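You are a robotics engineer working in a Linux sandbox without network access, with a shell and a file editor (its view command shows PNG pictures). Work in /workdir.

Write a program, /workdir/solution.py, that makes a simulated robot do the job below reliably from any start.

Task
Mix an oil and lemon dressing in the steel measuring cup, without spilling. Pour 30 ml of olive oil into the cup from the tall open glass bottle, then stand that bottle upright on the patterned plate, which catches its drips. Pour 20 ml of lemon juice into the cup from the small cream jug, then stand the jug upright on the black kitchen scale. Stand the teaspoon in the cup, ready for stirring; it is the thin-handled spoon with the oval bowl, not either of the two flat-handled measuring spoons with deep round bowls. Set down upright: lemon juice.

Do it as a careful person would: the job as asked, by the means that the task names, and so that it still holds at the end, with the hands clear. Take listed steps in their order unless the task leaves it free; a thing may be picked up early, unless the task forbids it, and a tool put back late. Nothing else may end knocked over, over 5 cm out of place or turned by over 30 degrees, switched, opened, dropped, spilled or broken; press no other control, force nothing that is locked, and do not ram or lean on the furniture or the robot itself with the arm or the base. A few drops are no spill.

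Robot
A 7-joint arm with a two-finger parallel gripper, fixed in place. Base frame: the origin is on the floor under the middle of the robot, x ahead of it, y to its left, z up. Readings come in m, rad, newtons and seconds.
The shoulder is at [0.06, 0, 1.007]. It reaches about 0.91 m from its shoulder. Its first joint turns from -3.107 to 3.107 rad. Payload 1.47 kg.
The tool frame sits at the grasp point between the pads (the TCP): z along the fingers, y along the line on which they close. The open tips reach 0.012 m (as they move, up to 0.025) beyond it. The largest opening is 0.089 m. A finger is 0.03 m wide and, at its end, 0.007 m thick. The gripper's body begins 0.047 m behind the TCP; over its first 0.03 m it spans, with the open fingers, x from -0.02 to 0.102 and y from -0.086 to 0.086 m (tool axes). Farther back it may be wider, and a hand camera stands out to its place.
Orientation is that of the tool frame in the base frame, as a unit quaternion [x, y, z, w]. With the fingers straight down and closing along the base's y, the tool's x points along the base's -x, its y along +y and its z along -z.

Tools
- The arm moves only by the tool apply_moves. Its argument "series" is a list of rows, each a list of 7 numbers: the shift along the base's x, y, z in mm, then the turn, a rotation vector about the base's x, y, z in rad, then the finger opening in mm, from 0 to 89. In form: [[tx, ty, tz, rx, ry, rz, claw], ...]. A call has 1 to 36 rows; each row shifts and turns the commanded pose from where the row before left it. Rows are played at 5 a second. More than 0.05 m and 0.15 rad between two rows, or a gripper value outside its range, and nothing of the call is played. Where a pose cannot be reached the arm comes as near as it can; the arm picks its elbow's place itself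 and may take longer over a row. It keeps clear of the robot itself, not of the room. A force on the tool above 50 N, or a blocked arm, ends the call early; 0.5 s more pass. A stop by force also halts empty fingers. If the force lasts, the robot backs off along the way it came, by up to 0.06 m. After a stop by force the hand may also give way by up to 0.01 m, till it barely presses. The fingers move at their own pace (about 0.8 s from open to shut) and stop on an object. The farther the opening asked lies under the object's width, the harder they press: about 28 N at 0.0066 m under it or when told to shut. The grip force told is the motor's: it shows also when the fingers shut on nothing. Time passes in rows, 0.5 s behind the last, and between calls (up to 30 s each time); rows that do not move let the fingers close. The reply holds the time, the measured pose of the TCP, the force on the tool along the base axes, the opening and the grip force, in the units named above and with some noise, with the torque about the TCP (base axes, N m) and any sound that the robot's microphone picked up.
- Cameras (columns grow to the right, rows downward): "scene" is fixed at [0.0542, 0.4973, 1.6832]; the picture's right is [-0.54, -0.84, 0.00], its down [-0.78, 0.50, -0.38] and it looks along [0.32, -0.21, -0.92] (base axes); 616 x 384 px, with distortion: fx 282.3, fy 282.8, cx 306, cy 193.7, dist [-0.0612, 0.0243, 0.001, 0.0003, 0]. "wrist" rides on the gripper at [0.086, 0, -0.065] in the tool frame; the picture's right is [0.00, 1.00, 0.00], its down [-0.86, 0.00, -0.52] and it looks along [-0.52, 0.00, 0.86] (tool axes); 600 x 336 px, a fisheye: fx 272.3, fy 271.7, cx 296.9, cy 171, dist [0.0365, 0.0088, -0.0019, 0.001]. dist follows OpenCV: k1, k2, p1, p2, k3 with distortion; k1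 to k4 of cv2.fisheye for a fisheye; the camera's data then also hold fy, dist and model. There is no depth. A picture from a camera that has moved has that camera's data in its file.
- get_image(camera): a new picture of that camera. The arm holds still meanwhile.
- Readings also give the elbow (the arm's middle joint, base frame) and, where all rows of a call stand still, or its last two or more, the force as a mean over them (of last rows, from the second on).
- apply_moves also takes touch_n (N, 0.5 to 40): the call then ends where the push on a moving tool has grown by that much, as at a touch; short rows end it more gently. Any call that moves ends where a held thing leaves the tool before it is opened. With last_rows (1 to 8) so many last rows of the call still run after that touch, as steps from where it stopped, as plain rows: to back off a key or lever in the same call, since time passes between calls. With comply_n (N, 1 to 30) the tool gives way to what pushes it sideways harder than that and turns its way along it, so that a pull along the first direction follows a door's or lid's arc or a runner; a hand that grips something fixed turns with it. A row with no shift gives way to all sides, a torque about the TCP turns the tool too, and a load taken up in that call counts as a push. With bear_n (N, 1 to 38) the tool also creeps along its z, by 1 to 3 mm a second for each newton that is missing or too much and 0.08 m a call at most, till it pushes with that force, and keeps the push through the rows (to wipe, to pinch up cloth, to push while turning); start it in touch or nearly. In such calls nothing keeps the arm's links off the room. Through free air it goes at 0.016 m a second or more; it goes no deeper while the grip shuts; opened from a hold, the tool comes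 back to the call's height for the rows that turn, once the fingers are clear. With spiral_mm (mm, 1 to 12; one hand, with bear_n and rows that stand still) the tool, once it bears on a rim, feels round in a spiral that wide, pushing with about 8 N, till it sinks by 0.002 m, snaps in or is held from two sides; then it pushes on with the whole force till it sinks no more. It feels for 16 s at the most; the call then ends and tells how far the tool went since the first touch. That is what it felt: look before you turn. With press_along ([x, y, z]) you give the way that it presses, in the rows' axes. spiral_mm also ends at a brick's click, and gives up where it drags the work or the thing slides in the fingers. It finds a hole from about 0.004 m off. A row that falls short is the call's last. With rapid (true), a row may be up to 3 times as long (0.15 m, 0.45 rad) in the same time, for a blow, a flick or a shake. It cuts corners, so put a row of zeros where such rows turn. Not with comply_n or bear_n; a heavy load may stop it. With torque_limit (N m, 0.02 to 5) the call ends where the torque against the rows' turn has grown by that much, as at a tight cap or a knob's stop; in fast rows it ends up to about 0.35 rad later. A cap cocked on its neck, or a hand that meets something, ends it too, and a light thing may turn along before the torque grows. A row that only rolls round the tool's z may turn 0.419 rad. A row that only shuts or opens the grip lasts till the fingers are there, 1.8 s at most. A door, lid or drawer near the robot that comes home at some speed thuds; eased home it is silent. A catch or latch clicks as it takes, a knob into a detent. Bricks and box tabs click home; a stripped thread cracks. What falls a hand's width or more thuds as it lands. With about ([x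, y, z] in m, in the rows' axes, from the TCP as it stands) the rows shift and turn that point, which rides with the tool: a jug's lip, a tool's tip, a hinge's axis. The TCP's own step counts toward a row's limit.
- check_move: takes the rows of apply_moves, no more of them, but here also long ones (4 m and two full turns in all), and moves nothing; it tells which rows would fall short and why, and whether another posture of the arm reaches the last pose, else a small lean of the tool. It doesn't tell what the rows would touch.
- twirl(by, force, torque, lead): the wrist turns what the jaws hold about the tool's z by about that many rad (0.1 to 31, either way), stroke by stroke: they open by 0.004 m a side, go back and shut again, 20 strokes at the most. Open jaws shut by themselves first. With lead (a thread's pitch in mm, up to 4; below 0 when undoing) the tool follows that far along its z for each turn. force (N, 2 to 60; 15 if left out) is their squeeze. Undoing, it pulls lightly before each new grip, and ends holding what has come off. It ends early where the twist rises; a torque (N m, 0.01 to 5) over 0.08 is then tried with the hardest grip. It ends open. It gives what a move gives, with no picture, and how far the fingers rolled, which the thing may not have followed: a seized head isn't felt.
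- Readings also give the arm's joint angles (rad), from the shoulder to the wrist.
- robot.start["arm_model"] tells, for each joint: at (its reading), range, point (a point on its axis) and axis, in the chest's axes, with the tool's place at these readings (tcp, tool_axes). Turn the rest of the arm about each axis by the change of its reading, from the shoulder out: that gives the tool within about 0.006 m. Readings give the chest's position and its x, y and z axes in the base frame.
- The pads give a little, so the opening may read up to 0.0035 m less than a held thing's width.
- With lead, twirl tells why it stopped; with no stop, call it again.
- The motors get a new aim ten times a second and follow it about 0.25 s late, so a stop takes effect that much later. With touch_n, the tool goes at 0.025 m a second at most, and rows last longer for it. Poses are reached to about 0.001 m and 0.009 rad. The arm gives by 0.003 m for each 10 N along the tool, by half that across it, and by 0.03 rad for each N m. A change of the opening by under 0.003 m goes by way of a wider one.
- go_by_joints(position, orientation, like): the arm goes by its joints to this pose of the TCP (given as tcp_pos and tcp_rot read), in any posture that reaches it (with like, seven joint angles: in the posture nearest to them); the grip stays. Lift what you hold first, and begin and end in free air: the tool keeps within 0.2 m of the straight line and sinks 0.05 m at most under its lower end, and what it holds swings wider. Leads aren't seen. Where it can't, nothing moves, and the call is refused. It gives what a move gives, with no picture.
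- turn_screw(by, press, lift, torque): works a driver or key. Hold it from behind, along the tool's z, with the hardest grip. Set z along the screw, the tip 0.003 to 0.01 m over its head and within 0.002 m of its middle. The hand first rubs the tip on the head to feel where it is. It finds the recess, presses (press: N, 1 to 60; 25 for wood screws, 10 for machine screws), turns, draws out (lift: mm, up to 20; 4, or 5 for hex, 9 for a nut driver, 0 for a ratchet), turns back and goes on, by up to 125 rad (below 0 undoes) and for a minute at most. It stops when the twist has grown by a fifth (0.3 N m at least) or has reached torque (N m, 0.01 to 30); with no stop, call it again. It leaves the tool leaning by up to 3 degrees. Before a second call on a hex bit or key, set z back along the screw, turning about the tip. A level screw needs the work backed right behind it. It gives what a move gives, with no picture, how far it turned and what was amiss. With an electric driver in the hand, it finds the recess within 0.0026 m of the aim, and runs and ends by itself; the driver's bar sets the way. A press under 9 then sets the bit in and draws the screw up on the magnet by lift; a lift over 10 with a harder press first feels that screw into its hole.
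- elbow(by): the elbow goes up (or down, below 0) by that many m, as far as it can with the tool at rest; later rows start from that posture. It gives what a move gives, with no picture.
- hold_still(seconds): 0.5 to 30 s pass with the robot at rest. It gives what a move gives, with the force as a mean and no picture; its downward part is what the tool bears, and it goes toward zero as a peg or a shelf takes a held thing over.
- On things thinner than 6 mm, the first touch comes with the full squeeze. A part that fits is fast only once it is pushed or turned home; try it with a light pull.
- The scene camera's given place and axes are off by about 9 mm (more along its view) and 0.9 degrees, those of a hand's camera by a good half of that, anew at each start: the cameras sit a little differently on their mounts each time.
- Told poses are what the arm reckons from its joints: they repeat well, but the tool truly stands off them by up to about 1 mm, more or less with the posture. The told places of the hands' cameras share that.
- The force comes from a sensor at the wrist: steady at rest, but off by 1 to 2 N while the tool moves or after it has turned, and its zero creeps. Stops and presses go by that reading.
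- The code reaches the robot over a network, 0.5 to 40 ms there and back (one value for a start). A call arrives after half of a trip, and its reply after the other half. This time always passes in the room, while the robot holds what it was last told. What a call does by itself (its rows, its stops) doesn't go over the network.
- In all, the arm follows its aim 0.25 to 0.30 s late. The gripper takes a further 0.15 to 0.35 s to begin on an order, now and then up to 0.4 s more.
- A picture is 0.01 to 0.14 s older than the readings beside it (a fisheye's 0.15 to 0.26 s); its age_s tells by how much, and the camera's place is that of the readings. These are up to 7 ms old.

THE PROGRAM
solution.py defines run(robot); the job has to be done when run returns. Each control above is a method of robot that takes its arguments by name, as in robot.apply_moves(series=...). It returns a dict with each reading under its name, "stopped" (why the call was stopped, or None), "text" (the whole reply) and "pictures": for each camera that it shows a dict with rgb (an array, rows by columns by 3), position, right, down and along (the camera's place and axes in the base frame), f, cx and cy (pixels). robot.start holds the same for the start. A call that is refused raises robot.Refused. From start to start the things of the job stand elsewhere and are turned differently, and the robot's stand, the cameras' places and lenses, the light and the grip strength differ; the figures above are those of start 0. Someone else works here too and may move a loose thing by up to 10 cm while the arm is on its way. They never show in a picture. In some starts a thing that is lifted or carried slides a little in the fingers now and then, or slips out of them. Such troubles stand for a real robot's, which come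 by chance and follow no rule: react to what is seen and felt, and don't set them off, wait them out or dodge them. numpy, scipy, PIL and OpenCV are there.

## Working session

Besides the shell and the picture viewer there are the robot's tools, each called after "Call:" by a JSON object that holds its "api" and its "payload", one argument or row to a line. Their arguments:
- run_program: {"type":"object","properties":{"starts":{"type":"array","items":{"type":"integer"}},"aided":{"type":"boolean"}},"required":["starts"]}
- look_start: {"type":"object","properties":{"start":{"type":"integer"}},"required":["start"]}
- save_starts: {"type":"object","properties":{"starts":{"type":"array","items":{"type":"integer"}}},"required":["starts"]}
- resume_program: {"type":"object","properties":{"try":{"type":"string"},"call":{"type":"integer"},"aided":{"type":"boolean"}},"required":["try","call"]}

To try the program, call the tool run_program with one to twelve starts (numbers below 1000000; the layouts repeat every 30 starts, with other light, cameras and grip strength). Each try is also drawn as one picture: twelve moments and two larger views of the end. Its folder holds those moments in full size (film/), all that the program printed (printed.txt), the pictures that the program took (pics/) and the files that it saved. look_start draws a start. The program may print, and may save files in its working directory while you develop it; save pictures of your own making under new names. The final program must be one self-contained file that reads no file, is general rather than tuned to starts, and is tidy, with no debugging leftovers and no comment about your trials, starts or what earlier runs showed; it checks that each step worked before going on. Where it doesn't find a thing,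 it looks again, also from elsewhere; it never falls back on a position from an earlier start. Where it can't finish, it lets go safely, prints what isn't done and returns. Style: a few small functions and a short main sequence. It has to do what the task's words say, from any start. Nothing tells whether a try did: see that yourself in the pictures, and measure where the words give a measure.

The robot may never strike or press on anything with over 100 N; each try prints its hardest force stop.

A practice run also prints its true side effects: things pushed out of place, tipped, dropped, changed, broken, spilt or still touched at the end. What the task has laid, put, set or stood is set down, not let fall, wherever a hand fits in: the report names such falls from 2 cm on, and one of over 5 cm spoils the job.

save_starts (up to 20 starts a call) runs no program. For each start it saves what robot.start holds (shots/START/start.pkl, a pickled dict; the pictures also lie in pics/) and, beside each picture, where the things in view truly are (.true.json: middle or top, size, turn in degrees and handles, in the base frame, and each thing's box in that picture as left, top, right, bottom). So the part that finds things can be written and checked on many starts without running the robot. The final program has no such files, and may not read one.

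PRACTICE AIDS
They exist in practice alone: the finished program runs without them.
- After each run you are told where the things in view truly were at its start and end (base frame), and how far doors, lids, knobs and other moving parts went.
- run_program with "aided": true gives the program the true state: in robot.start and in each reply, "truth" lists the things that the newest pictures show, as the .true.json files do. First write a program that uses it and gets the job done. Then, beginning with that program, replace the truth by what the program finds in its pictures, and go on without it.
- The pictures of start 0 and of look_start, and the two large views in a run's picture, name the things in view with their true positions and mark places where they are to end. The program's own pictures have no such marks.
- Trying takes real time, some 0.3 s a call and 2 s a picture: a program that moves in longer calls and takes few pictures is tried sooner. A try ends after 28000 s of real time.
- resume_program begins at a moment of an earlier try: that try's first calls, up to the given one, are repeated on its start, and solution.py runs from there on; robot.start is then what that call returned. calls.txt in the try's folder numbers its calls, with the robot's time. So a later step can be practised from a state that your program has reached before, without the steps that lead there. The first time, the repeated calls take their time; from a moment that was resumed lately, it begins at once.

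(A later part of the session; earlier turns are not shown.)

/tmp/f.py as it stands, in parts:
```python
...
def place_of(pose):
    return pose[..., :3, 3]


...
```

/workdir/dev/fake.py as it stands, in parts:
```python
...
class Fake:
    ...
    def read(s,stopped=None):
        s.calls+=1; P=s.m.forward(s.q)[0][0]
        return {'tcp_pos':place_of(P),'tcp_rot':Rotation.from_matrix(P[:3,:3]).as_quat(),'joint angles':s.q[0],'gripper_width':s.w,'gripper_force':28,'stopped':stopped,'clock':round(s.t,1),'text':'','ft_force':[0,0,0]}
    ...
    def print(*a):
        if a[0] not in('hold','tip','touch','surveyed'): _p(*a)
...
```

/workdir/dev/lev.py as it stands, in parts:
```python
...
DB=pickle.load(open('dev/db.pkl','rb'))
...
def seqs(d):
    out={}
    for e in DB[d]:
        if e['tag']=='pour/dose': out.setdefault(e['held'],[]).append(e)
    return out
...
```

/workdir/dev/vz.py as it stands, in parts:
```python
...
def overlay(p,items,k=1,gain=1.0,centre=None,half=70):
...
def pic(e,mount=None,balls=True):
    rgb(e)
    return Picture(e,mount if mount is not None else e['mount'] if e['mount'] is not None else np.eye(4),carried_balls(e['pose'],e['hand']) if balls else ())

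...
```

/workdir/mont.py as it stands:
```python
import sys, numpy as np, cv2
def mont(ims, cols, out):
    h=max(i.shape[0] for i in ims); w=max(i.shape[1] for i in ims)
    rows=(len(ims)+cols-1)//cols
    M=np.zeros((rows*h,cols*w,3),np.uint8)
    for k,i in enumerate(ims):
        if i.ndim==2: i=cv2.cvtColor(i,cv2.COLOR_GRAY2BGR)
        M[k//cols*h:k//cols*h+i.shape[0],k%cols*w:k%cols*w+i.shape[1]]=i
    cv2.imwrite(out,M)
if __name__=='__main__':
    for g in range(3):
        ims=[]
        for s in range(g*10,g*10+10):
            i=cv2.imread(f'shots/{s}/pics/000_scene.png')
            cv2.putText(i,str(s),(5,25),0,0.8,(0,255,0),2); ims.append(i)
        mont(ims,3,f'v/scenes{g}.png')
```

```bash
cd /workdir && cat src/e_kitchen.py src/f_task.py
```

```text
# ---------------------------------------------------------------- what stands where

CAMERA = shift(0.0864, 0, -0.0642) @ turn(Y, -31.1 * DEG) @ turn(Z, np.pi / 2)
LOW_THINGS = (0, 0, 2, COUNTER + 0.015)
ANYTHING = [(*place_of(shift(SHOULDER) @ turn(Z, a) @ shift(0.52, 0, 0))[:2], 0.3, 1.17) for a in np.arange(-100, 101, 20) * DEG]
FOOTPRINTS = dict(      # upright cylinders: x and y in the thing's frame, radius, top
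    bottle=[(0, 0, 0.033, 0.268)], cup=[(0, 0, 0.044, 0.065), (-0.056, 0, 0.013, 0.062)],
    jug=[(0, 0, 0.04, 0.1), (-0.048, 0, 0.012, 0.092), (-0.066, 0, 0.012, 0.088)], plate=[(0, 0, 0.115, 0.021)],
    scale=[(x, y, 0.052, 0.02) for x in (-0.082, -0.018, 0.046) for y in (-0.04, 0.04)],
    spoon=[], salt=[(0, 0, 0.044, 0.046)], bowl=[(0, 0, 0.123, 0.095)])
BALLS = dict(
    bottle=np.array([(0, 0, z, 0.034) for z in (0.025, 0.06, 0.095, 0.13, 0.165)] + [(0, 0, z, 0.015) for z in (0.21, 0.235, 0.257)]),
    jug=np.array([(0, 0, 0.036, 0.038), (0, 0, 0.072, 0.03), (0.028, 0, 0.094, 0.01), (-0.052, 0, 0.055, 0.028)]),
    spoon=np.array([(0.055, 0, 0.007, 0.016), (0.02, 0, 0.01, 0.008), (-0.01, 0, 0.01, 0.006), (-0.06, 0, 0.004, 0.007)]))
WIDTHS = dict(bottle=0.063, jug=0.074, spoon=0.007)


def in_sight(cameras, points, balls):
    """For each pose of the wrist camera, whether all points are in its picture and none behind its balls."""
    rays = points - place_of(cameras)[:, None]
    far = norm(rays, axis=2, keepdims=True)
    _, down, along = np.moveaxis(rays / far @ cameras[:, :3, :3], -1, 0)
    framed = (along > 0.56) & (np.abs(down / np.sinc(np.arccos(along) / np.pi)) < 0.56)
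    centres = balls[..., :3] - place_of(cameras)[:, None]
    depth = rays / far @ centres.swapaxes(1, 2)
    hidden = (depth > 0) & (depth < far) & ((centres ** 2).sum(2)[:, None] - depth ** 2 < balls[:, None, :, 3] ** 2)
    return framed.all(1) & ~hidden.any((1, 2))


class Kitchen:
    """Knows where the things stand and how the hand holds one, and looks to keep that true."""

    def __init__(self, robot):
        self.arm, self.poses, self.mount = Arm(robot), {}, None
        self.held, self.grip = None, np.eye(4)

    def cylinders(self, name):
        pose = self.poses[name]
        return [(*place_of(pose @ shift(x, y, 0))[:2], radius, pose[2, 3] + top) for x, y, radius, top in FOOTPRINTS[name]]

    def obstacles(self, *but):
        return [LOW_THINGS] + [each for name in self.poses if name not in (self.held, *but) for each in self.cylinders(name)]

    def hand(self):
        """Balls that cover the fingers and what they hold, in the tool frame."""
        load = carried_balls(inv(self.grip), BALLS[self.held]) if self.held else np.zeros((0, 4))
        return np.vstack([hand_balls(self.arm.width())[len(PALM):], load])

    def shoot(self, camera):
        time.sleep(0.4)
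        return self.arm.robot.get_image(camera=camera)["pictures"][camera]

    def wrist_picture(self):
        return Picture(self.shoot("wrist"), self.mount, carried_balls(self.arm.pose, self.hand()))

    def scene_picture(self):
        arm = self.arm.model.balls(self.arm.joints()[None], self.arm.width())[0]
        return Picture(self.shoot("scene"), balls=np.vstack([arm, carried_balls(self.arm.pose, self.hand())]))

    def rise(self):
        """Take the empty hand up above everything, drawing it in as far as its reach needs."""
        routes, pose = self.routes(60), self.arm.pose
        routes.cost = np.linspace(0, 0.5, 60)
        step = routes.cost[:, None] * (SHOULDER - place_of(pose)) * (1, 1, 0) + Z * max(0, 1.27 - pose[2, 3])
        least = min(0, self.arm.model.clearance(routes.q[:1], self.obstacles())[0]) - 0.005
        routes.follow("up", [shift(step * (0.2, 0.2, 0.5)) @ pose, shift(step) @ pose], self.obstacles(), least=least)
        self.arm.go(routes.best().up[0], 0.16)

    def survey(self):
        """Look over the counter from above, and find everything on it."""
        arm, views = self.arm, []
        self.rise()
        sweep = [(azimuth * DEG, -0.4, 0, 1.75, 0, 1.5 if azimuth % 40 else 1.2, 0) for azimuth in range(-80, 81, 20)]
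        for joints in sweep if arm.joints()[0] < 0 else sweep[::-1]:
            arm.swing(np.array(joints), ANYTHING + [LOW_THINGS])
            views.append((self.shoot("wrist"), carried_balls(arm.pose, self.hand())))
        if self.mount is None:
            self.mount = mounting([Picture(data) for data, _ in views], Picture(views[0][0]).told @ inv(CAMERA))
        self.identify(views)

    def routes(self, count=1):
        """Routes that begin where the arm is."""
        return Routes(self.arm.model, np.tile(self.arm.joints(), (count, 1)), grip=np.tile(self.grip, (count, 1, 1)))

    def viewpoints(self, target, radius, elevation, distance, tilt, lowest=0.0, count=40000):
        """Routes to poses from which the camera sees a level circle past the held thing, which leans by tilt
        at the most and stays that much above the counter."""
        begin = self.arm.pose
        swing = heading(target - SHOULDER) - heading(place_of(begin) - SHOULDER)
        poses = turn(Z, RNG.normal(swing * uniform(0, 1, count), 0.6)) @ turn(RNG.normal(0, 0.4, (count, 3))) @ begin
        rays = (poses @ CAMERA @ turn(np.c_[uniform(-0.2, 0.45, count), uniform(-0.85, 0.85, count), np.zeros(count)]))[:, :3, 2]
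        far, steep = uniform(*distance, count), np.arcsin(-rays[:, 2])
        poses[:, :3, 3] += target - rays * far[:, None] - place_of(poses @ CAMERA)
        fit = ((poses @ inv(self.grip))[:, 2, 2] > np.cos(tilt)) & (steep > elevation[0]) & (steep < elevation[1])
        poses, far, balls = poses[fit], far[fit], carried_balls(poses[fit], self.hand())
        routes = self.routes(len(poses))
        step, rotvec = gap(begin, poses)
        bow = norm(step, axis=1, keepdims=True) * uniform(0, 0.8, (len(poses), 1))
        routes.via = moved(begin, step / 2 + bow * (place_of(begin) + step / 2 - SHOULDER), rotvec / 2)
        routes.goal, routes.cost = poses, 4 * far + bow[:, 0] + 0.5 * norm(np.hstack([step, rotvec]), axis=1)
        routes.keep(in_sight(poses @ CAMERA, target + ring(radius, 0)[::6] / 1000, balls) & (clear_of(balls, [LOW_THINGS]) > lowest))
        routes.best(700)
        routes.follow("look", [routes.via, routes.goal], self.obstacles(), BALLS[self.held], opening=self.arm.width())
        return routes


# ---------------------------------------------------------------- the job

STANDOFF = shift(0, 0, -0.11)
NEAR = dict(bottle=shift(0, 0, -0.05), jug=shift(0, 0, -0.05), spoon=shift(0, 0, -0.025))
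OPENINGS = dict(bottle=OPEN, jug=OPEN, spoon=0.018)
SPOON_TIP = shift(-0.071, 0, -0.009)


@dataclass
class Liquid:
    """A liquid and its vessel.  Tipped by onset, the vessel begins to run; each degree more gives about
    flow ml in one pour, and each drain ml that have gone take a degree more."""
    vessel: str
    stand: str
    amount: float
    lip: tuple
    tall: float
    poised: float
    onset: float
    flow: float
    drain: float
    steepest: float
    poured: float = 0.0

    def tipped(self, spot, degrees):
        """The vessel's pose with its lip over the spot, as low as its body allows."""
        height = max(0.02, self.tall * np.cos(degrees * DEG))
        return spot @ shift(0, 0, height) @ turn(Y, degrees * DEG) @ shift(-np.array(self.lip))


def round_the_bottle(count):
    """Ways to hold a thing, as poses of the tool in its frame, and what speaks against each."""
    return shift(0, 0, 0.12) @ pointing(uniform(-np.pi, np.pi, count), uniform(0, 12, count) * DEG), np.zeros(count)


def through_the_handle(count):
    aside, pitch = uniform(-12, 8, count) * DEG, uniform(8, 26, count) * DEG
    return shift(0, 0, 0.059) @ pointing((np.pi / 2 + aside) * RNG.choice([-1, 1], count), pitch), 2 * np.abs(aside) + 1.5 * pitch


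def over_the_rim(count):
    aside = uniform(-40, 40, count) * DEG
    return shift(0, 0, 0.07) @ pointing(aside + np.pi * RNG.integers(2, size=count), np.pi / 2), 0.5 * np.abs(aside)


def across_the_spoon(count):
    (along, across), flip = RNG.normal(0, 0.2, (2, count)).clip(-0.4, 0.4), RNG.integers(2, size=count)
    tips = shift(-0.026 + 0.02 * along, 0, 0.0005 + 0.015 * (np.abs(np.sin(along)) + np.abs(np.sin(across))))
    hand = turn(X, across) @ turn(Y, -along) @ pointing(np.pi * flip, np.pi / 2) @ shift(0, 0, -0.025)
    return tips @ hand, 2.5 * np.abs(along) + 10 * np.abs(across) + 0.5 * flip


GRIPS = dict(bottle=round_the_bottle, jug=through_the_handle, spoon=across_the_spoon)


class Cook(Kitchen):
    """The add_ methods each extend routes by a stage of the job; the others do the job."""

    def approaches(self, name, grips, spin=0.0, count=4000):
        """Routes that begin before a thing, in any posture.  spin: as if it were turned by up to so much."""
        grip, cost = grips(count)
        thing = self.poses[name] @ turn(Z, uniform(-spin, spin, count))
        aside = (SHOULDER - place_of(thing)) * (1, 1, 0) * uniform(0, 0.13 * (name == "spoon"), (count, 1))
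        aside[:, 2] = uniform(0, 0.04 * (name == "jug"), count)
        return Routes.anywhere(self.arm.model, shift(aside) @ thing @ grip @ STANDOFF, thing=thing, grip=grip, first_grip=grip,
                               aside=aside, cost=cost + 3 * norm(aside, axis=1))

    def add_grasp(self, routes, name, lift=0.12):
        others = self.obstacles(name)
        routes.follow("before", [shift(routes.aside) @ routes.thing @ routes.grip @ STANDOFF], self.obstacles())
        goal, close = routes.thing @ routes.grip, dict(least=0.003, opening=OPENINGS[name], touching=self.obstacles())
        routes.follow("grasp", [goal @ NEAR[name], goal], others[name == "spoon":], **close)
        routes.follow("lift", [shift(lift / 4 * Z) @ routes.pose, shift(lift * Z + routes.aside * (1, 1, 0)) @ routes.pose], others[1:], **close)

    def add_turn(self, routes, goal):
        """Turn the jug where it stands, either way round."""
        count, begin = routes.branch(500), routes.pose @ inv(routes.grip)
        spin = wrapped(heading(goal[:3, 0]) - heading(begin[:, :3, 0]))
        spin -= 2 * np.pi * np.sign(spin) * RNG.integers(2, size=count)
        others = self.obstacles("jug")
        routes.follow("to_rest", [begin @ turn(Z, spin * part) @ routes.grip for part in (0.33, 0.67, 1)], others[1:], BALLS["jug"], least=0.003)
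        routes.follow("leave", [goal @ routes.grip, goal @ routes.grip @ STANDOFF], others)

    def add_pour(self, routes, liquid):
        count, name = routes.branch(1500), liquid.vessel
        if name == "bottle":
            routes.grip = turn(Z, RNG.choice([-1, 1], count) * uniform(80, 100, count) * DEG - heading(routes.grip[:, :3, 2])) @ routes.grip
        routes.spot = shift(0, 0, 0.065 + uniform(0, 0.03, count)) @ turn(Z, uniform(-np.pi, np.pi, count))
        routes.cost = routes.cost + 20 * (routes.spot[:, 2, 3] - 0.065)
        routes.spot = shift(place_of(self.poses["cup"])) @ routes.spot
        way = dict(obstacles=self.obstacles(name), load=BALLS[name], opening=WIDTHS[name])
        routes.carry("to_cup", shift(0, 0, 0.06) @ liquid.tipped(routes.spot, 0) @ shift(-0.3 * liquid.tall, 0, 0), **way)
        angles = np.linspace(0, liquid.poised, 4)[1:]
        routes.follow("poise", [shift(0, 0, 0.02) @ liquid.tipped(routes.spot, angle) @ routes.grip for angle in angles], **way)
        angles = [liquid.onset - 8, liquid.onset, liquid.steepest, liquid.onset, liquid.onset - 8]
        routes.follow("pour", [liquid.tipped(routes.spot, angle) @ routes.grip for angle in angles], **way)
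        routes.follow("unpoise", [*routes.poise.swapaxes(0, 1)[::-1], routes.to_cup[:, -1]], **way)

    def add_set_down(self, routes, name, stand):
        """stand: the plate, the scale, or the thing itself for the place where it stood."""
        count, place = routes.branch(1500), self.poses[stand]
        offset = {"scale": np.c_[uniform(-0.035, 0.01, count), uniform(-0.01, 0.01, count)], "plate": uniform(-0.008, 0.008, (count, 2))}
        x, y = offset.get(stand, np.zeros((count, 2))).T
        outward = heading(place_of(place) - SHOULDER)
        spin = outward - heading(routes.grip[:, :3, 2]) + RNG.normal(0, 1, count) * RNG.choice([0.15, 1.2], count)
        routes.cost = routes.cost + 15 * np.hypot(x, y)
        routes.rest = shift(place_of(place @ shift(x, y, dict(scale=0.018, plate=0.005).get(stand, 0)))) @ turn(Z, spin)
        others = self.obstacles(name)
        routes.carry("to_rest", shift(0, 0, 0.045) @ routes.rest, others, BALLS[name], opening=WIDTHS[name])
        routes.follow("leave", [routes.rest @ routes.grip, routes.rest @ routes.grip @ STANDOFF], others, opening=OPENINGS[name])

    def add_spoon_in_cup(self, routes):
        count, way = routes.branch(1500), dict(load=BALLS["spoon"], opening=WIDTHS["spoon"])
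        floor = shift(place_of(self.poses["cup"])) @ turn(Z, uniform(-np.pi, np.pi, count)) @ shift(0.012, 0, 0.006)
        routes.rest = floor @ turn(Y, 54 * DEG) @ SPOON_TIP
        routes.carry("to_cup", floor @ shift(-0.05, 0, 0.16), self.obstacles(), **way)
        routes.follow("upend", [shift(0, 0, 0.1) @ routes.rest @ routes.grip], self.obstacles(), **way)
        routes.follow("leave", [routes.rest @ routes.grip, routes.rest @ routes.grip @ STANDOFF], self.obstacles(), least=0.002, opening=0.03)

    @staticmethod
    def plan(begin, *stages):
        """The best route through the stages, out of those that begin() makes."""
        for _ in range(3):
            try:
                routes = begin()
                for stage in stages:
                    stage(routes)
                return routes.best()
            except Trouble:
                pass
        raise Trouble("the arm has no clear way")

    def take(self, name, *later, grips=None, lift=0.12):
        """Pick a thing up in a way that allows the later stages."""
        arm, stages = self.arm, [lambda routes: self.add_grasp(routes, name, lift), *later]

        def from_here():
            routes = self.routes()
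            routes.thing, routes.aside = self.poses[name][None], route.aside
            return routes

        route = self.plan(lambda: self.approaches(name, grips or GRIPS[name]), *stages)
        arm.swing(route.first[0], self.obstacles())
        self.grip = route.first_grip[0]
        for _ in range(3):
            self.locate(name, [self.wrist_picture()])
            route = self.plan(from_here, *stages)
            astray = norm(gap(arm.pose, route.before[0, 0])[0])
            arm.go(route.before[0])
            if astray < 0.015:
                break
        arm.opening = OPENINGS[name]
        arm.go([route.grasp[0, 0]])
        self.wrist_picture()
        if name == "spoon":
            arm.go([route.grasp[0, 1] @ shift(0, 0, -0.008)], 0.04)
            print("touch", arm.glide([route.grasp[0, 1] @ shift(0, 0, 0.004)], 0.006, touch_n=2.5), place_of(arm.measured()) - place_of(route.grasp[0, 1]), arm.reading["ft_force"])
            arm.play([shift(0, 0, 0.0005) @ arm.pose])
        else:
            arm.go([route.grasp[0, 1]], 0.025, touch_n=8)
        arm.open_to(0)
        if not 0.4 < arm.width() / WIDTHS[name] < 1 + 0.007 / WIDTHS[name]:
            raise Trouble(f"the fingers did not close on the {name}")
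        self.held = name
        self.wrist_picture()
        arm.go(route.lift[0], 0.08)
        self.check_hold()

    def find_again(self, name, radius, *later):
        """Look at a thing past the held one, from a safe height."""
        target, grip = place_of(self.poses[name]) + 0.03 * Z, self.grip
        route = self.plan(lambda: self.viewpoints(target, radius, (35 * DEG, 80 * DEG), (0.22, 0.5), 20 * DEG, lowest=0.085), *later)
        self.arm.go(route.look[0])
        self.locate(name, [self.wrist_picture(), self.scene_picture()])

    def turn_jug(self, *later):
        """Turn the jug so that the hand can get at it from the side."""
        goal = self.plan(lambda: self.approaches("jug", through_the_handle, np.pi), lambda routes: self.add_grasp(routes, "jug"), *later).thing[0]
        self.take("jug", lambda routes: self.add_turn(routes, goal), grips=over_the_rim, lift=0.012)
        route = self.plan(self.routes, lambda routes: self.add_turn(routes, goal))
        self.arm.go(route.to_rest[0])
        self.wrist_picture()
        self.let_down(goal, *route.leave[0])

    def pour(self, liquid):
        arm, name = self.arm, liquid.vessel
        stages = lambda routes: self.add_pour(routes, liquid), lambda routes: self.add_set_down(routes, name, liquid.stand)
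        try:
            self.take(name, *stages)
        except Trouble:
            if name != "jug" or self.held:
                raise
            self.turn_jug(*stages)
            self.take(name, *stages)
        self.find_again("cup", 60, *stages)
        route = self.plan(self.routes, *stages)
        self.grip = route.grip[0]
        arm.go([*route.to_cup[0], *route.poise[0]])
        self.dose(liquid, route.spot[0])
        arm.go(route.unpoise[0])

    def tip(self, liquid, spot, degrees):
        """One small pour.  Tells how far the vessel truly leaned."""
        arm, poised = self.arm, shift(0, 0, 0.02) @ liquid.tipped(spot, liquid.poised) @ self.grip
        way = [poised] + [liquid.tipped(spot, degrees - less) @ self.grip for less in (8, 4, 0)]
        arm.go(way[:-1])
        arm.go(way[-1:], 0.02)
        arm.reading = arm.robot.hold_still(seconds=1.0)
        leaned = np.arccos((arm.measured() @ inv(self.grip))[2, 2]) / DEG
        arm.go(way[-2::-1])
        return leaned

    def set_down(self, stand):
        arm, name = self.arm, self.held
        self.find_again(stand, 100, lambda routes: self.add_set_down(routes, name, stand))
        route = self.plan(self.routes, lambda routes: self.add_set_down(routes, name, stand))
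        arm.go(route.to_rest[0])
        self.scene_picture()
        self.wrist_picture()
        arm.go([shift(0, 0, 0.03) @ route.leave[0, 0]])
        self.let_down(route.rest[0], *route.leave[0])

    def let_down(self, rest, down, away):
        arm, name = self.arm, self.held
        if not arm.glide([shift(0, 0, -0.012) @ down], 0.01, touch_n=3):
            raise Trouble(f"the {name} met nothing to stand on")
        print("touch", place_of(arm.pose) - place_of(down))
        self.poses[name], self.held = rest, None
        arm.open_to(OPENINGS[name])
        arm.go([down, down @ NEAR[name]], 0.04)
        arm.go([away])
        self.locate(name, [self.wrist_picture()])

    def stand_spoon(self):
        arm = self.arm
        self.take("spoon", self.add_spoon_in_cup)
        self.find_again("cup", 60, self.add_spoon_in_cup)
        route = self.plan(self.routes, self.add_spoon_in_cup)
        arm.go([*route.to_cup[0], *route.upend[0]], 0.18)
        self.wrist_picture()
        arm.go([shift(0, 0, 0.03) @ route.leave[0, 0]], 0.06)
        arm.glide([route.leave[0, 0]], 0.02, touch_n=3)
        self.wrist_picture()
        self.held = None
        arm.open_to(0.03)
        arm.go([arm.pose @ STANDOFF], 0.08)
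        arm.open_to(OPEN)
        self.wrist_picture()
```

```bash
cd /workdir && cat dev/log.py dev/e6.py dev/e7.py; echo ------; cat dev/lev.py; echo -----; cat dev/t_match.py; echo ----; cat dev/fake.py
```

```text
import pickle, traceback
np.set_printoptions(precision=4, suppress=True, linewidth=170)
def truth_poses(truth):
    T={x['name']:x for x in truth}; out={}
    for key,n,off,add in (('bottle','olive oil bottle',0,0),('cup','steel measuring cup',0.015,0),('jug','lemon juice jug',-0.019,np.pi),('plate','salad plate',0,0),('scale','kitchen scale pan',0,np.pi/2),('spoon','teaspoon',0.0477,0),('salt','salt dish',0,0)):
        if n in T:
            t=T[n]; c=t.get('centre',t.get('top')); z=t['foot_top_z'][0] if 'foot_top_z' in t and key!='scale' else COUNTER
            out[key]=shift(c[0],c[1],z)@turn(Z,t['yaw']*DEG)@shift(off,0,0)@turn(Z,add)@shift(-0.0177*(key=='scale'),0,0)
    if 'kitchen scale' in T and 'scale' not in out:
        t=T['kitchen scale']; out['scale']=shift(*t['centre'][:2],COUNTER)@turn(Z,t['yaw']*DEG+np.pi/2)
    return out
class Logged(Cook):
    def __init__(self,robot):
        super().__init__(robot); self.log=[]; self.true=truth_poses(robot.start.get('truth') or [])
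    def shoot(self,camera):
        time.sleep(0.4)
        r=self.arm.robot.get_image(camera=camera); p=r['pictures'][camera]
        new=truth_poses(r.get('truth') or [])
        for n,P in new.items():
            if n in self.true and n!=self.held and norm(place_of(P)-place_of(self.true[n]))>0.004: print('  truth moved',n,place_of(P)-place_of(self.true[n]),'t',self.arm.reading['clock'])
        self.true.update(new)
        tag='/'.join(f.name for f in traceback.extract_stack()[:-1] if f.filename==traceback.extract_stack()[-1].filename and f.name not in('run','<lambda>','<module>','wrist_picture','scene_picture'))
        self.log.append(dict({k:v for k,v in p.items() if k!='rgb'},sum=int(p['rgb'].sum()),cam=camera,tag=tag,truth=r.get('truth'),true=dict(self.true),poses=dict(self.poses),held=self.held,grip=self.grip,hand=self.hand(),pose=self.arm.pose,mount=self.mount,read={k:v for k,v in self.arm.reading.items() if k not in('pictures','truth','arm_model')}))
        return p
    def save(self): pickle.dump(self.log,open('log.pkl','wb'))
class Aided(Logged):
    def identify(self,pictures):
        old=self.poses.get('bottle'); self.poses=dict(self.true); sc=self.poses['scale']; self.poses['bowl']=sc@shift(-0.203,-0.47,0); self.poses.setdefault('salt',sc@shift(0,-0.24,0))
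    def locate(self,name,pictures):
        P=self.true[name]
        if name=='bottle': P=shift(place_of(P)-place_of(self.poses[name]))@self.poses[name]
        self.poses[name]=P
    def check_hold(self):
        self.shoot('wrist')
    def dose(self,liquid,spot):
        arm=self.arm
        look=self.viewpoints(place_of(self.poses['cup'])+0.04*Z,44,(54*DEG,64*DEG),(0.11,0.22),(liquid.poised+4)*DEG).best().goal[0]
        home=arm.pose; arm.go([look]); self.shoot('wrist')
        for a in (84.5,85.3,85.7,85.3) if liquid.vessel=='bottle' else (66,69,72,75):
            spot=shift((place_of(self.true['cup'])-place_of(spot))*(1,1,0))@spot
            self.log[-1]['leaned']=self.tip(liquid,spot,a); arm.go([look]); self.shoot('wrist')
        arm.go([home])
def run(robot):
    c=Aided(robot)
    juice=Liquid('jug','scale',20,(0.033,0,0.1),0.085,45,65,4,4,80)
    try:
        c.survey(); c.pour(juice); c.set_down('scale'); print('done',c.arm.reading['clock'])
    except Exception: print(traceback.format_exc()[-400:]); print(c.arm.reading['text'][-200:]); c.shoot('wrist'); c.shoot('scene')
    finally: c.save()
class Aided(Logged):
    def identify(self,views): pass
def run(robot):
    c=Aided(robot)
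    try: c.survey(); c.shoot('scene')
    except Exception: print(traceback.format_exc()[-400:])
    finally: c.save()
------
exec(open('/workdir/dev/vz.py').read())
DB=pickle.load(open('dev/db.pkl','rb'))
def wall(h): return 0.0269+0.2206*h
def seqs(d):
    out={}
    for e in DB[d]:
        if e['tag']=='pour/dose': out.setdefault(e['held'],[]).append(e)
    return out
def cupfit(e):
    p=pic(e); R=[SHAPES['cup'].settle([p],e['true']['cup'],[.002,.002,0,0,0,.03]) for _ in range(2)]; return p,*max(R,key=lambda r:r[1])
def unwrap(p,cup,H,A):
    far=heading(place_of(cup)-p.position); a=far+A[None]; h=H[:,None]+0*a
    return p.pixel(place_of(cup)+np.stack([wall(h)*np.cos(a),wall(h)*np.sin(a),h],-1))
ARC=Shape([ring(30,0)[16:57]],spacing=0.001)
def circles(p,c,h,r,dx=0,dy=0,slack=0):
    h,r,dx,dy=[np.ravel(x) for x in np.broadcast_arrays(h,r,dx,dy)]
    P=shift(c)@turn(Z,heading(c-p.position))@shift(dx,dy,h); P[:,:3,:2]*=(r/.03)[:,None,None]
    return ARC.match([p],P,slack),P
def wall(h): return 0.0265+0.2206*(h-.0015)
def band(p,c,h,A,sig=.7):
    """log colours on the wall; c (...,3) centres"""
    a=heading(np.mean(c.reshape(-1,3),0)-p.position)+A; h=np.asarray(h)[...,None]+0*a
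    z=p.pixel(c[...,None,None,:]+np.stack([wall(h)*np.cos(a),wall(h)*np.sin(a),h],-1))
    return np.stack([ndimage.map_coordinates(p.colour[...,k],[z.imag,z.real],order=1) for k in range(3)],-1)
def valley(p,c,w=.0014,span=80):
    dx,dy=np.mgrid[-.004:.004:.0001,-.003:.003:.0002].reshape(2,-1); C=place_of(shift(c)@turn(Z,heading(c-p.position))@shift(dx,dy,0))
    a=heading(c-p.position)+np.linspace(-span,span,60)*DEG; r=wall(.0015)+np.array([-w,0,w])[:,None]
    z=p.pixel(C[:,None,None]+np.stack([r*np.cos(a),r*np.sin(a),0*r*a+.0015],-1)); g=p.sample(p.colour.mean(2),z)
    s=np.tanh((np.minimum(g[:,0],g[:,2])-g[:,1])/.1).mean(1); k=s.argmax(); return C[k],s[k],dx[k],dy[k]
def plot(curves,x,w=420,h=200,title=''):
    im=np.full((h,w,3),255,'u1')
    for t in np.arange(np.ceil(x[0]/5)*5,x[-1],5): u=int((t-x[0])/(x[-1]-x[0])*w); cv2.line(im,(u,0),(u,h),(220,220,220)); cv2.putText(im,'%d'%t,(u,h-3),0,.35,(0,0,0))
    for y,col in curves: cv2.polylines(im,[np.c_[(x-x[0])/(x[-1]-x[0])*w,h/2-y*h/2].astype('i4')],False,col,1,cv2.LINE_AA)
    cv2.putText(im,title,(2,11),0,.4,(0,0,0)); return im
-----
# true-pose match and best false match per shape, for variants of the edge measure
exec(open('/workdir/dev/vz.py').read())
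DB=pickle.load(open('dev/db.pkl','rb')); RAD=dict(scale=.09,bowl=.13,plate=.0,jug=.06,cup=.06,salt=.07,bottle=.04,spoon=0)
exec(sys.argv[1])
runs=[d for d in DB if d[:3] in('012','013','014')]; part=eval(sys.argv[2]); bad=0
for d in runs[part]:
    L=DB[d]; V=L[:9]; P=[pic(e) for e in V]; T=dict(L[-1]['true'])
    T['bowl']=T['scale']@shift(-0.185,-0.47,0); out=[]; av=[]; F={}; t=time.time()
    for n in RAD:
        sh=SHAPES[n]
        pose,m=sh.search(P,shift(0,0,.9),(-.1,-1),(1.05,1)) if n=='scale' else sh.search(P,F['scale'],(-.66,-.65),(.12,.5),av)
        F[n]=pose
        if n=='plate':
            a=aiming(P,F); P=[pic(e,e['mount']@a) for e in V]; pose,m=sh.settle(P,pose,[.004,.004,0,0,0,0])
        av.append((*pose[:2,3],RAD[n],1.0)); v=vec(inv(T[n])@pose) if n in T else np.zeros(6)
        wrong=norm(v[:3])>9 or (abs(v[5])>12 and n in('cup','jug','scale','spoon'))
        out.append('%s %.2f'%(n,m)+(' !!(%.2f) %.0fmm %.0fd'%(sh.settle(P,T[n],[.003,.003,0,0,0,.03])[1],norm(v[:3]),v[5]) if wrong else '')); bad+=wrong
    print(d[4:],' | '.join(out),'%.0fs'%(time.time()-t),flush=True)
    for e in V: e.pop('rgb')
print('bad',bad)
----
# kinematic stand-in for the robot, to try the planning offline
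import json,sys
class Fake:
    class Refused(Exception): pass
    def __init__(s,S):
        s.start=pickle.load(open(f'shots/{S}/start.pkl','rb')); s.m=ArmModel(s.start); s.q=np.array([s.start['joint angles']]); s.pose=s.m.forward(s.q)[0][0]; s.t=0; s.w=0.089; s.calls=0; s.pics=0
        T=[]
        for c in ('scene','wrist'):
            t=json.load(open(f'shots/{S}/pics/000_{c}.true.json')); T+=t if isinstance(t,list) else t['things']
        s.start['truth']=T; s.cook=None
    def read(s,stopped=None):
        s.calls+=1; P=s.m.forward(s.q)[0][0]
        return {'tcp_pos':place_of(P),'tcp_rot':Rotation.from_matrix(P[:3,:3]).as_quat(),'joint angles':s.q[0],'gripper_width':s.w,'gripper_force':28,'stopped':stopped,'clock':round(s.t,1),'text':'','ft_force':[0,0,0]}
    def apply_moves(s,series,touch_n=None):
        assert 1<=len(series)<=36
        for r in series:
            r=np.array(r); assert norm(r[:3])<=50 and norm(r[3:6])<=0.15,r
            s.pose=moved(s.pose,r[:3]/1000,r[3:6]); s.q,e=s.m.reach(s.q,s.pose[None],3); s.t+=0.2
        s.w=r[6]/1000
        if s.w==0:
            c=s.cook; n=c.held or min(WIDTHS,key=lambda n:norm((place_of(c.poses[n])-place_of(s.pose@inv(c.grip))))); s.w=WIDTHS[n]
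        s.t+=0.5
        return s.read('the force on the tool changed' if touch_n==3 else None)
    def go_by_joints(s,position,orientation,like):
        s.t+=0.5+np.abs(s.q-like).max()/0.7; s.q=np.array([like]); s.pose=s.m.forward(s.q)[0][0]; return s.read()
    def hold_still(s,seconds): s.t+=seconds+0.5; return s.read()
    def get_image(s,camera):
        s.pics+=1; c=s.cook
        if c.held: c.true[c.held]=None
        else:
            for n,P in c.true.items():
                if P is None: c.true[n]=c.poses[n]
        return {'pictures':{camera:s.start['pictures'][camera]},'truth':[]}
if __name__=='__main__':
    time.sleep=lambda t:None
    Aided.wrist_picture=lambda s:s.shoot('wrist'); Aided.scene_picture=lambda s:s.shoot('scene'); Picture=lambda *a,**k:None
    Aided.save=lambda s:None
    init=Aided.__init__
    def ini(s,r): init(s,r); r.cook=s; s.mount=np.eye(4)
    Aided.__init__=ini
    pl=Cook.plan; LEGS=[]; fo=Routes.follow
    def follow(s,name,*a,**k):
        LEGS.append((name,len(s))); fo(s,name,*a,**k)
    Routes.follow=follow
    def plan(*a):
        t=time.time()
        try: r=pl(*a)
        except Trouble: print('   PLAN FAIL',traceback.extract_stack()[-2].name,LEGS[-7:]); raise
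        if hasattr(r,'first_grip'): G=r.first_grip[0]; print('   plan %.1fs free %.2f cost %.2f'%(time.time()-t,r.freedom[0],r.cost[0]),'tool z',G[:3,2].round(2),'x',G[:3,0].round(1))
        return r
    Cook.plan=staticmethod(plan)
    _p=print
    def print(*a):
        if a[0] not in('hold','tip','touch','surveyed'): _p(*a)
    for S in sys.argv[1:]:
        f=Fake(S); t=time.time(); print('START',S); run(f); print('END',S,'robot %.0f s, %d calls, %d pics, cpu %.0f'%(f.t,f.calls,f.pics,time.time()-t))
```

```bash
cd /workdir && cat dev/t_hb.py dev/t_hj.py dev/vz.py dev/db.py dev/sh.py
```

```text
exec(open('/workdir/dev/vz.py').read())
exec(sys.argv[1])
DB=pickle.load(open('dev/db.pkl','rb'))
PR=[(31.1,110),(31.1,166),(30.7,170),(29.2,175),(24,185),(18.65,195),(13.75,205),(12.6,210),(12.1,220),(12.1,240)]
GOLD=[ring(12.9,245.7,1.4)]
V=dict(plain=Shape(GOLD,PR,spacing=.0012),m1=Shape(GOLD,PR,margins=(1.0,),spacing=.0012),m2=Shape(GOLD,PR,margins=(0.9,1.8),spacing=.0012),m3=Shape(GOLD,PR,margins=(0.9,1.6,2.4),spacing=.0012))
D={}
for d in [d for d in DB if d[:3]=='009']:
    D[d]=[(e,pic(e,balls=False)) for e in DB[d] if e['held']=='bottle' and e['cam']=='wrist']
    D[d]=[x for k,x in enumerate(D[d]) if k not in(3,5,6)]
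    for e,p in D[d]: p.colour=None; e.pop('rgb'); p.edges=[x.astype('c8') for x in p.edges]
def test(sh,verbose=False):
    out=[]; t=time.time()
    for d in D:
        g0=D[d][0][0]['grip']
        for e,p in D[d]:
            T=[t for t in e['truth'] if t['name']=='olive oil bottle']; tool=tool_of(e['read'])
            if not T: continue
            s,a=np.mgrid[-2:50:2.,-12:12.1:1.].reshape(2,-1)
            poses=tool@turn(Y,a*DEG)@inv(e['grip'])@shift(0,0,-s/1000)
            m=sh.match([p],poses,.0003,2); R=[]
            for k in np.argsort(-m)[:3]:
                R.append(sh.settle([p],poses[k],[.001,.0005,.0004,.003,.01,0],tool,7))
            P,mm=max(R,key=lambda r:r[1]); g=inv(P)@tool
            err=(carried(P,np.array([(0,0,0.134)]))[0]-T[0]['centre'])*1000
            piv=vec(inv(tool)@P@e['grip'])[4]; m0=sh.settle([p],tool@inv(e['grip']),[.0005,.0005,.0004,.003,.002,0],tool,7)[1]
            out.append([norm(err),np.arccos(P[2,2])/DEG-T[0]['tilt'],mm,piv,d[9:] in('2','4','5','10','11','13')])
            if verbose: print(d,'%-14s'%e['tag'][-14:],'m %.2f (%.2f) z %.0f piv %.1f'%(mm,m0,g[2,3]*1000,piv),'err',err.round(),'tilt %.1f'%(np.arccos(P[2,2])/DEG),T[0]['tilt'])
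    out=np.array(out); o=out[out[:,4]>0]
    return 'err pct %s tilt %s match %.2f | still: pivot %s t %.0f'%(np.percentile(out[:,0],[50,90,97,100]).round(1),np.percentile(abs(out[:,1]),[50,90,100]).round(1),out[:,2].mean(),np.percentile(abs(o[:,3]),[50,90,100]).round(1),time.time()-t)
for k in sys.argv[2:]: print(k,test(V[k.strip('+')],'+' in k),flush=True)
exec(open('/workdir/dev/vz.py').read())
exec(sys.argv[1])
DB=pickle.load(open('dev/db.pkl','rb')); name='jug'
H=[(-42,0,88.3,6.5),(-52,0,85.9,6),(-63.8,0,79,5.7),(-69.5,0,68,5.7),(-68.4,0,55,5.7)]
V=dict(base=Shape([ring(30.6,99.2,0,8.5,0.75),H],spacing=0.0015),
 bare=Shape([ring(30.6,99.2,0,8.5,0.75),H],bare=[ring(31.7,99.2,0,8.5,0.75)],spacing=0.0015),
 rod=Shape([ring(29.4,98.6,1.05,8.5,0.75),H],spacing=0.001), old=SHAPES['jug'])
D={}
for d in ['011_start%d'%s for s in (1,3,4,7,9,15,22,27)]:
    D[d]=[(e,pic(e,balls=False)) for e in DB[d] if e['held']==name and e['cam']=='wrist' and 'turn_jug' not in e['tag']]
    for e,p in D[d]: p.colour=None; e.pop('rgb'); p.edges=[x.astype('c8') for x in p.edges]
def test(sh,verbose=False):
    out=[]; t=time.time()
    for d in D:
        g=None
        for e,p in D[d]:
            T=[t for t in e['truth'] if t['name']=='lemon juice jug']; tool=tool_of(e['read'])
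            if g is None:
                g=e['grip']; R=[sh.settle([p],tool@inv(g),[.001,.001,.0005,.002,.002,.02],None,14) for _ in range(2)]; g0=inv(R[0][0])@tool
            else:
                P=tool@inv(g0); F=P@shift(0,0,g0[2,3]); c=uniform((-.012,-.3,-.04,-.1),(.001,.3,.14,.1),(3000,4))
                poses=F@turn(c[:,1:])@shift(0,0,c[:,0])@inv(F)@P; m=sh.match([p],poses,.0004,2)
                R=[sh.settle([p],poses[k],[.0002,.0002,.001,.02,.02,.02],poses[k]@shift(0,0,g0[2,3]-c[k,0]),9) for k in np.argsort(-m)[:4]]
            P,m=max(R,key=lambda r:r[1]); g=inv(P)@tool
            if T: out.append([*((carried(P,np.array([(-0.0186,0,0.05)]))[0]-T[0]['centre'])*1000),np.arccos(P[2,2])/DEG-T[0]['tilt'],m,'dose' in e['tag']])
            if T and verbose: print(d,'%-14s m %.2f (%.2f)'%(e['tag'][-14:],m,sh.match([p],(tool@inv(g0))[None])[0]),'tcp',(place_of(g)*1000).round(1),'rot',vec(g0@inv(g))[3:].round(1),np.round(out[-1][:4],1),'w %.1f'%(e['read']['gripper_width']*1000))
    out=np.array(out); o=out[out[:,5]>0]
    return 'all rms %s | dose mean %s sd %s max %.1f t %.0f'%(np.sqrt((out[:,:5]**2).mean(0)).round(2),o[:,:5].mean(0).round(2),o[:,:4].std(0).round(2),np.abs(o[:,3]).max(),time.time()-t)
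for k in sys.argv[2:]: print(k,test(V[k.strip('+')],'+' in k),flush=True)
import sys,pickle,json,glob,time; sys.path[:0]=['.','dev']
for f in ('a_geom','b_see','b_things','c_plan'):
    try: exec(open(f'src/{f}.py').read())
    except FileNotFoundError: pass
from mont import mont
np.set_printoptions(precision=4,suppress=True,linewidth=170)
def tool_of(r): return shift(r['tcp_pos'])@turn(Rotation.from_quat(r['tcp_rot']).as_rotvec())
def overlay(p,items,k=1,gain=1.0,centre=None,half=70):
    im=np.clip(p.data['rgb'][...,::-1]*gain,0,255).astype('u1'); o=0
    if centre is not None:
        c=p.pixel(np.array(centre)); u,v=int(np.clip(c.real,-100,700)),int(np.clip(c.imag,-100,480)); im=cv2.copyMakeBorder(im,300,300,300,300,0)[v-half+300:v+half+300,u-half+300:u+half+300]; o=(u-half)+1j*(v-half)
    im=cv2.resize(im,None,fx=k,fy=k,interpolation=cv2.INTER_CUBIC)
    for sh,pose,col in items:
        P,D,ok=sh.edges(pose[None],p.position,1)
        for z in (p.pixel(P[ok>0])-o+0.5+0.5j)*k-0.5-0.5j:
            if abs(z)<1e4: cv2.circle(im,(int(round(z.real)),int(round(z.imag))),1 if k>1.5 else 0,col,-1)
    return im
def truth_poses(truth):
    T={x['name']:x for x in truth}; out={}
    for key,n,off,add in (('bottle','olive oil bottle',0,0),('cup','steel measuring cup',0.015,0),('jug','lemon juice jug',-0.019,np.pi),('plate','salad plate',0,0),('scale','kitchen scale pan',0,np.pi/2),('spoon','teaspoon',0.0477,0),('salt','salt dish',0,0),('big','big measuring spoon',0,0),('small','small measuring spoon',0,0)):
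        if n in T:
            t=T[n]; c=t.get('centre',t.get('top')); z=t['foot_top_z'][0] if 'foot_top_z' in t and key!='scale' else COUNTER
            out[key]=shift(c[0],c[1],z)@turn(Z,t['yaw']*DEG)@shift(off,0,0)@turn(Z,add)@shift(-0.0177*(key=='scale'),0,0)
    if 'kitchen scale' in T and 'scale' not in out:
        t=T['kitchen scale']; out['scale']=shift(*t['centre'][:2],COUNTER)@turn(Z,t['yaw']*DEG+np.pi/2)
    return out
def layout(S):
    W={}
    for c in ('scene','wrist'):
        t=json.load(open(f'shots/{S}/pics/000_{c}.true.json')); W.update(truth_poses(t if isinstance(t,list) else t['things']))
    return W
def load(d):
    """log entries of a run with their pictures"""
    L=pickle.load(open(f'runs/{d}/log.pkl','rb')); files=sorted(glob.glob(f'runs/{d}/pics/*.png'),key=lambda f:int(f.split('/')[-1].split('_')[0])); files=[f for f in files if '/000_' not in f]
    assert len(files)==len(L),(len(files),len(L))
    for e,f in zip(L,files): e['file']=f
    return L
def rgb(e):
    if 'rgb' not in e: e['rgb']=cv2.imread(e['file'])[...,::-1].copy()
    return e
def pic(e,mount=None,balls=True):
    rgb(e)
    return Picture(e,mount if mount is not None else e['mount'] if e['mount'] is not None else np.eye(4),carried_balls(e['pose'],e['hand']) if balls else ())

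CAMERA = shift(0.0864, 0, -0.0642) @ turn(Y, -31.1 * DEG) @ turn(Z, np.pi / 2)
def remount(L):
    """redo the finger calibration of a log"""
    V=[rgb(e) for e in L[:9] if e['tag']=='survey' and e['cam']=='wrist']
    return mounting([Picture(e) for e in V],Picture(V[0]).told@inv(CAMERA))
def vec(P): return np.r_[place_of(P)*1000,Rotation.from_matrix(P[:3,:3]).as_rotvec()/DEG]
# index of all logged wrist pictures with fresh mounts -> dev/db.pkl
exec(open('/workdir/dev/vz.py').read())
import os
DB=pickle.load(open('dev/db.pkl','rb')) if os.path.exists('dev/db.pkl') and len(sys.argv)<2 else {}
for d in sorted(glob.glob('runs/*/log.pkl')):
    d=d.split('/')[1]
    if d in DB: continue
    try: L=load(d)
    except AssertionError as x: print(d,x); continue
    if not L: continue
    m=remount(L); print(d,vec(m).round(2))
    if d[:3]<='011':
        for e in L:
            for k in ('true','poses'):
                if 'scale' in e[k]: e[k]=dict(e[k],scale=e[k]['scale']@shift(-0.0177,0,0))
                if 'spoon' in e[k]: e[k]=dict(e[k],spoon=e[k]['spoon']@shift(0.0477,0,0))
            if e['held']=='spoon': e['grip']=shift(-0.0477,0,0)@e['grip']
    for e in L: e['mount']=m; e.pop('rgb',None); e['run']=d
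    DB[d]=L
pickle.dump(DB,open('dev/db.pkl','wb'))
# montage of a run's pictures: python3 dev/sh.py RUN tagpart [cols] [scale]
exec(open('/workdir/dev/vz.py').read())
L=load(sys.argv[1]); ims=[]; k=float(sys.argv[4]) if len(sys.argv)>4 else 1
for i,e in enumerate(L):
    if any(t in e['tag'] for t in sys.argv[2].split(',')) and e['cam']=='wrist':
        im=cv2.resize(cv2.imread(e['file']),None,fx=k,fy=k,interpolation=cv2.INTER_AREA); cv2.putText(im,'%d %s'%(i,e['tag'][-22:]),(5,14),0,0.45,(0,255,0),1); ims.append(im)
c=int(sys.argv[3]) if len(sys.argv)>3 else 3
while len(ims)%c: ims.append(ims[0]*0)
cv2.imwrite('v/s.png',np.vstack([np.hstack(ims[i:i+c]) for i in range(0,len(ims),c)]))
```

```bash
cd /workdir && cat > /tmp/l1.py <<'E'
exec(open('/workdir/dev/lev.py').read())
rows=[]
for d in ('009_start2','009_start4','009_start11','009_start13'):
    S=seqs(d); ims=[]
    for e in S['bottle'][::2]+S.get('jug',[])[:5:2]:
        p=pic(e); ims.append(overlay(p,[],3,1.2,place_of(e['true']['cup'])+0.035*Z,42))
    while len(ims)<6: ims.append(ims[0]*0)
    rows.append(np.hstack(ims))
cv2.imwrite('v/s.png',np.vstack(rows))
for d in DB:
    if d[:3] in('009',):
        S=seqs(d); print(d,[round(e.get('leaned',0),2) for e in S['bottle'][:4]])
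for d in DB:
    if d[:3] in('011',):
        S=seqs(d); print(d,[round(e.get('leaned',0),2) for e in S.get('jug',[])[:4]])
E
python3 /tmp/l1.py
```

```text
009_start10 [0, 0, 0, 0]
009_start11 [0, 0, 0, 0]
009_start13 [0, 0, 0, 0]
009_start15 [0, 0, 0, 0]
009_start2 [0, 0, 0, 0]
009_start22 [0, 0, 0, 0]
009_start27 [0, 0, 0, 0]
009_start3 [0, 0, 0, 0]
009_start4 [0, 0, 0, 0]
009_start5 [0, 0, 0, 0]
009_start7 [0, 0, 0, 0]
009_start9 [0, 0, 0, 0]
011_start1 [np.float64(65.78), np.float64(69.1), np.float64(71.63), np.float64(74.74)]
011_start10 []
011_start15 [np.float64(65.97), np.float64(68.81), np.float64(71.85), np.float64(74.91)]
011_start22 [np.float64(65.81), np.float64(69.0), np.float64(72.15), np.float64(75.18)]
011_start27 [np.float64(66.04), np.float64(68.76), np.float64(71.64), np.float64(74.86)]
011_start3 [np.float64(65.59), np.float64(68.64), np.float64(71.55), np.float64(74.56)]
011_start4 [np.float64(65.72), np.float64(68.88), np.float64(72.01), np.float64(74.81)]
011_start5 [np.float64(66.07), np.float64(68.96), np.float64(71.91), np.float64(74.98)]
011_start7 [np.float64(65.84), np.float64(69.17), np.float64(71.88), np.float64(74.81)]
011_start9 [np.float64(65.94), np.float64(69.08), np.float64(72.23), np.float64(74.77)]
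```

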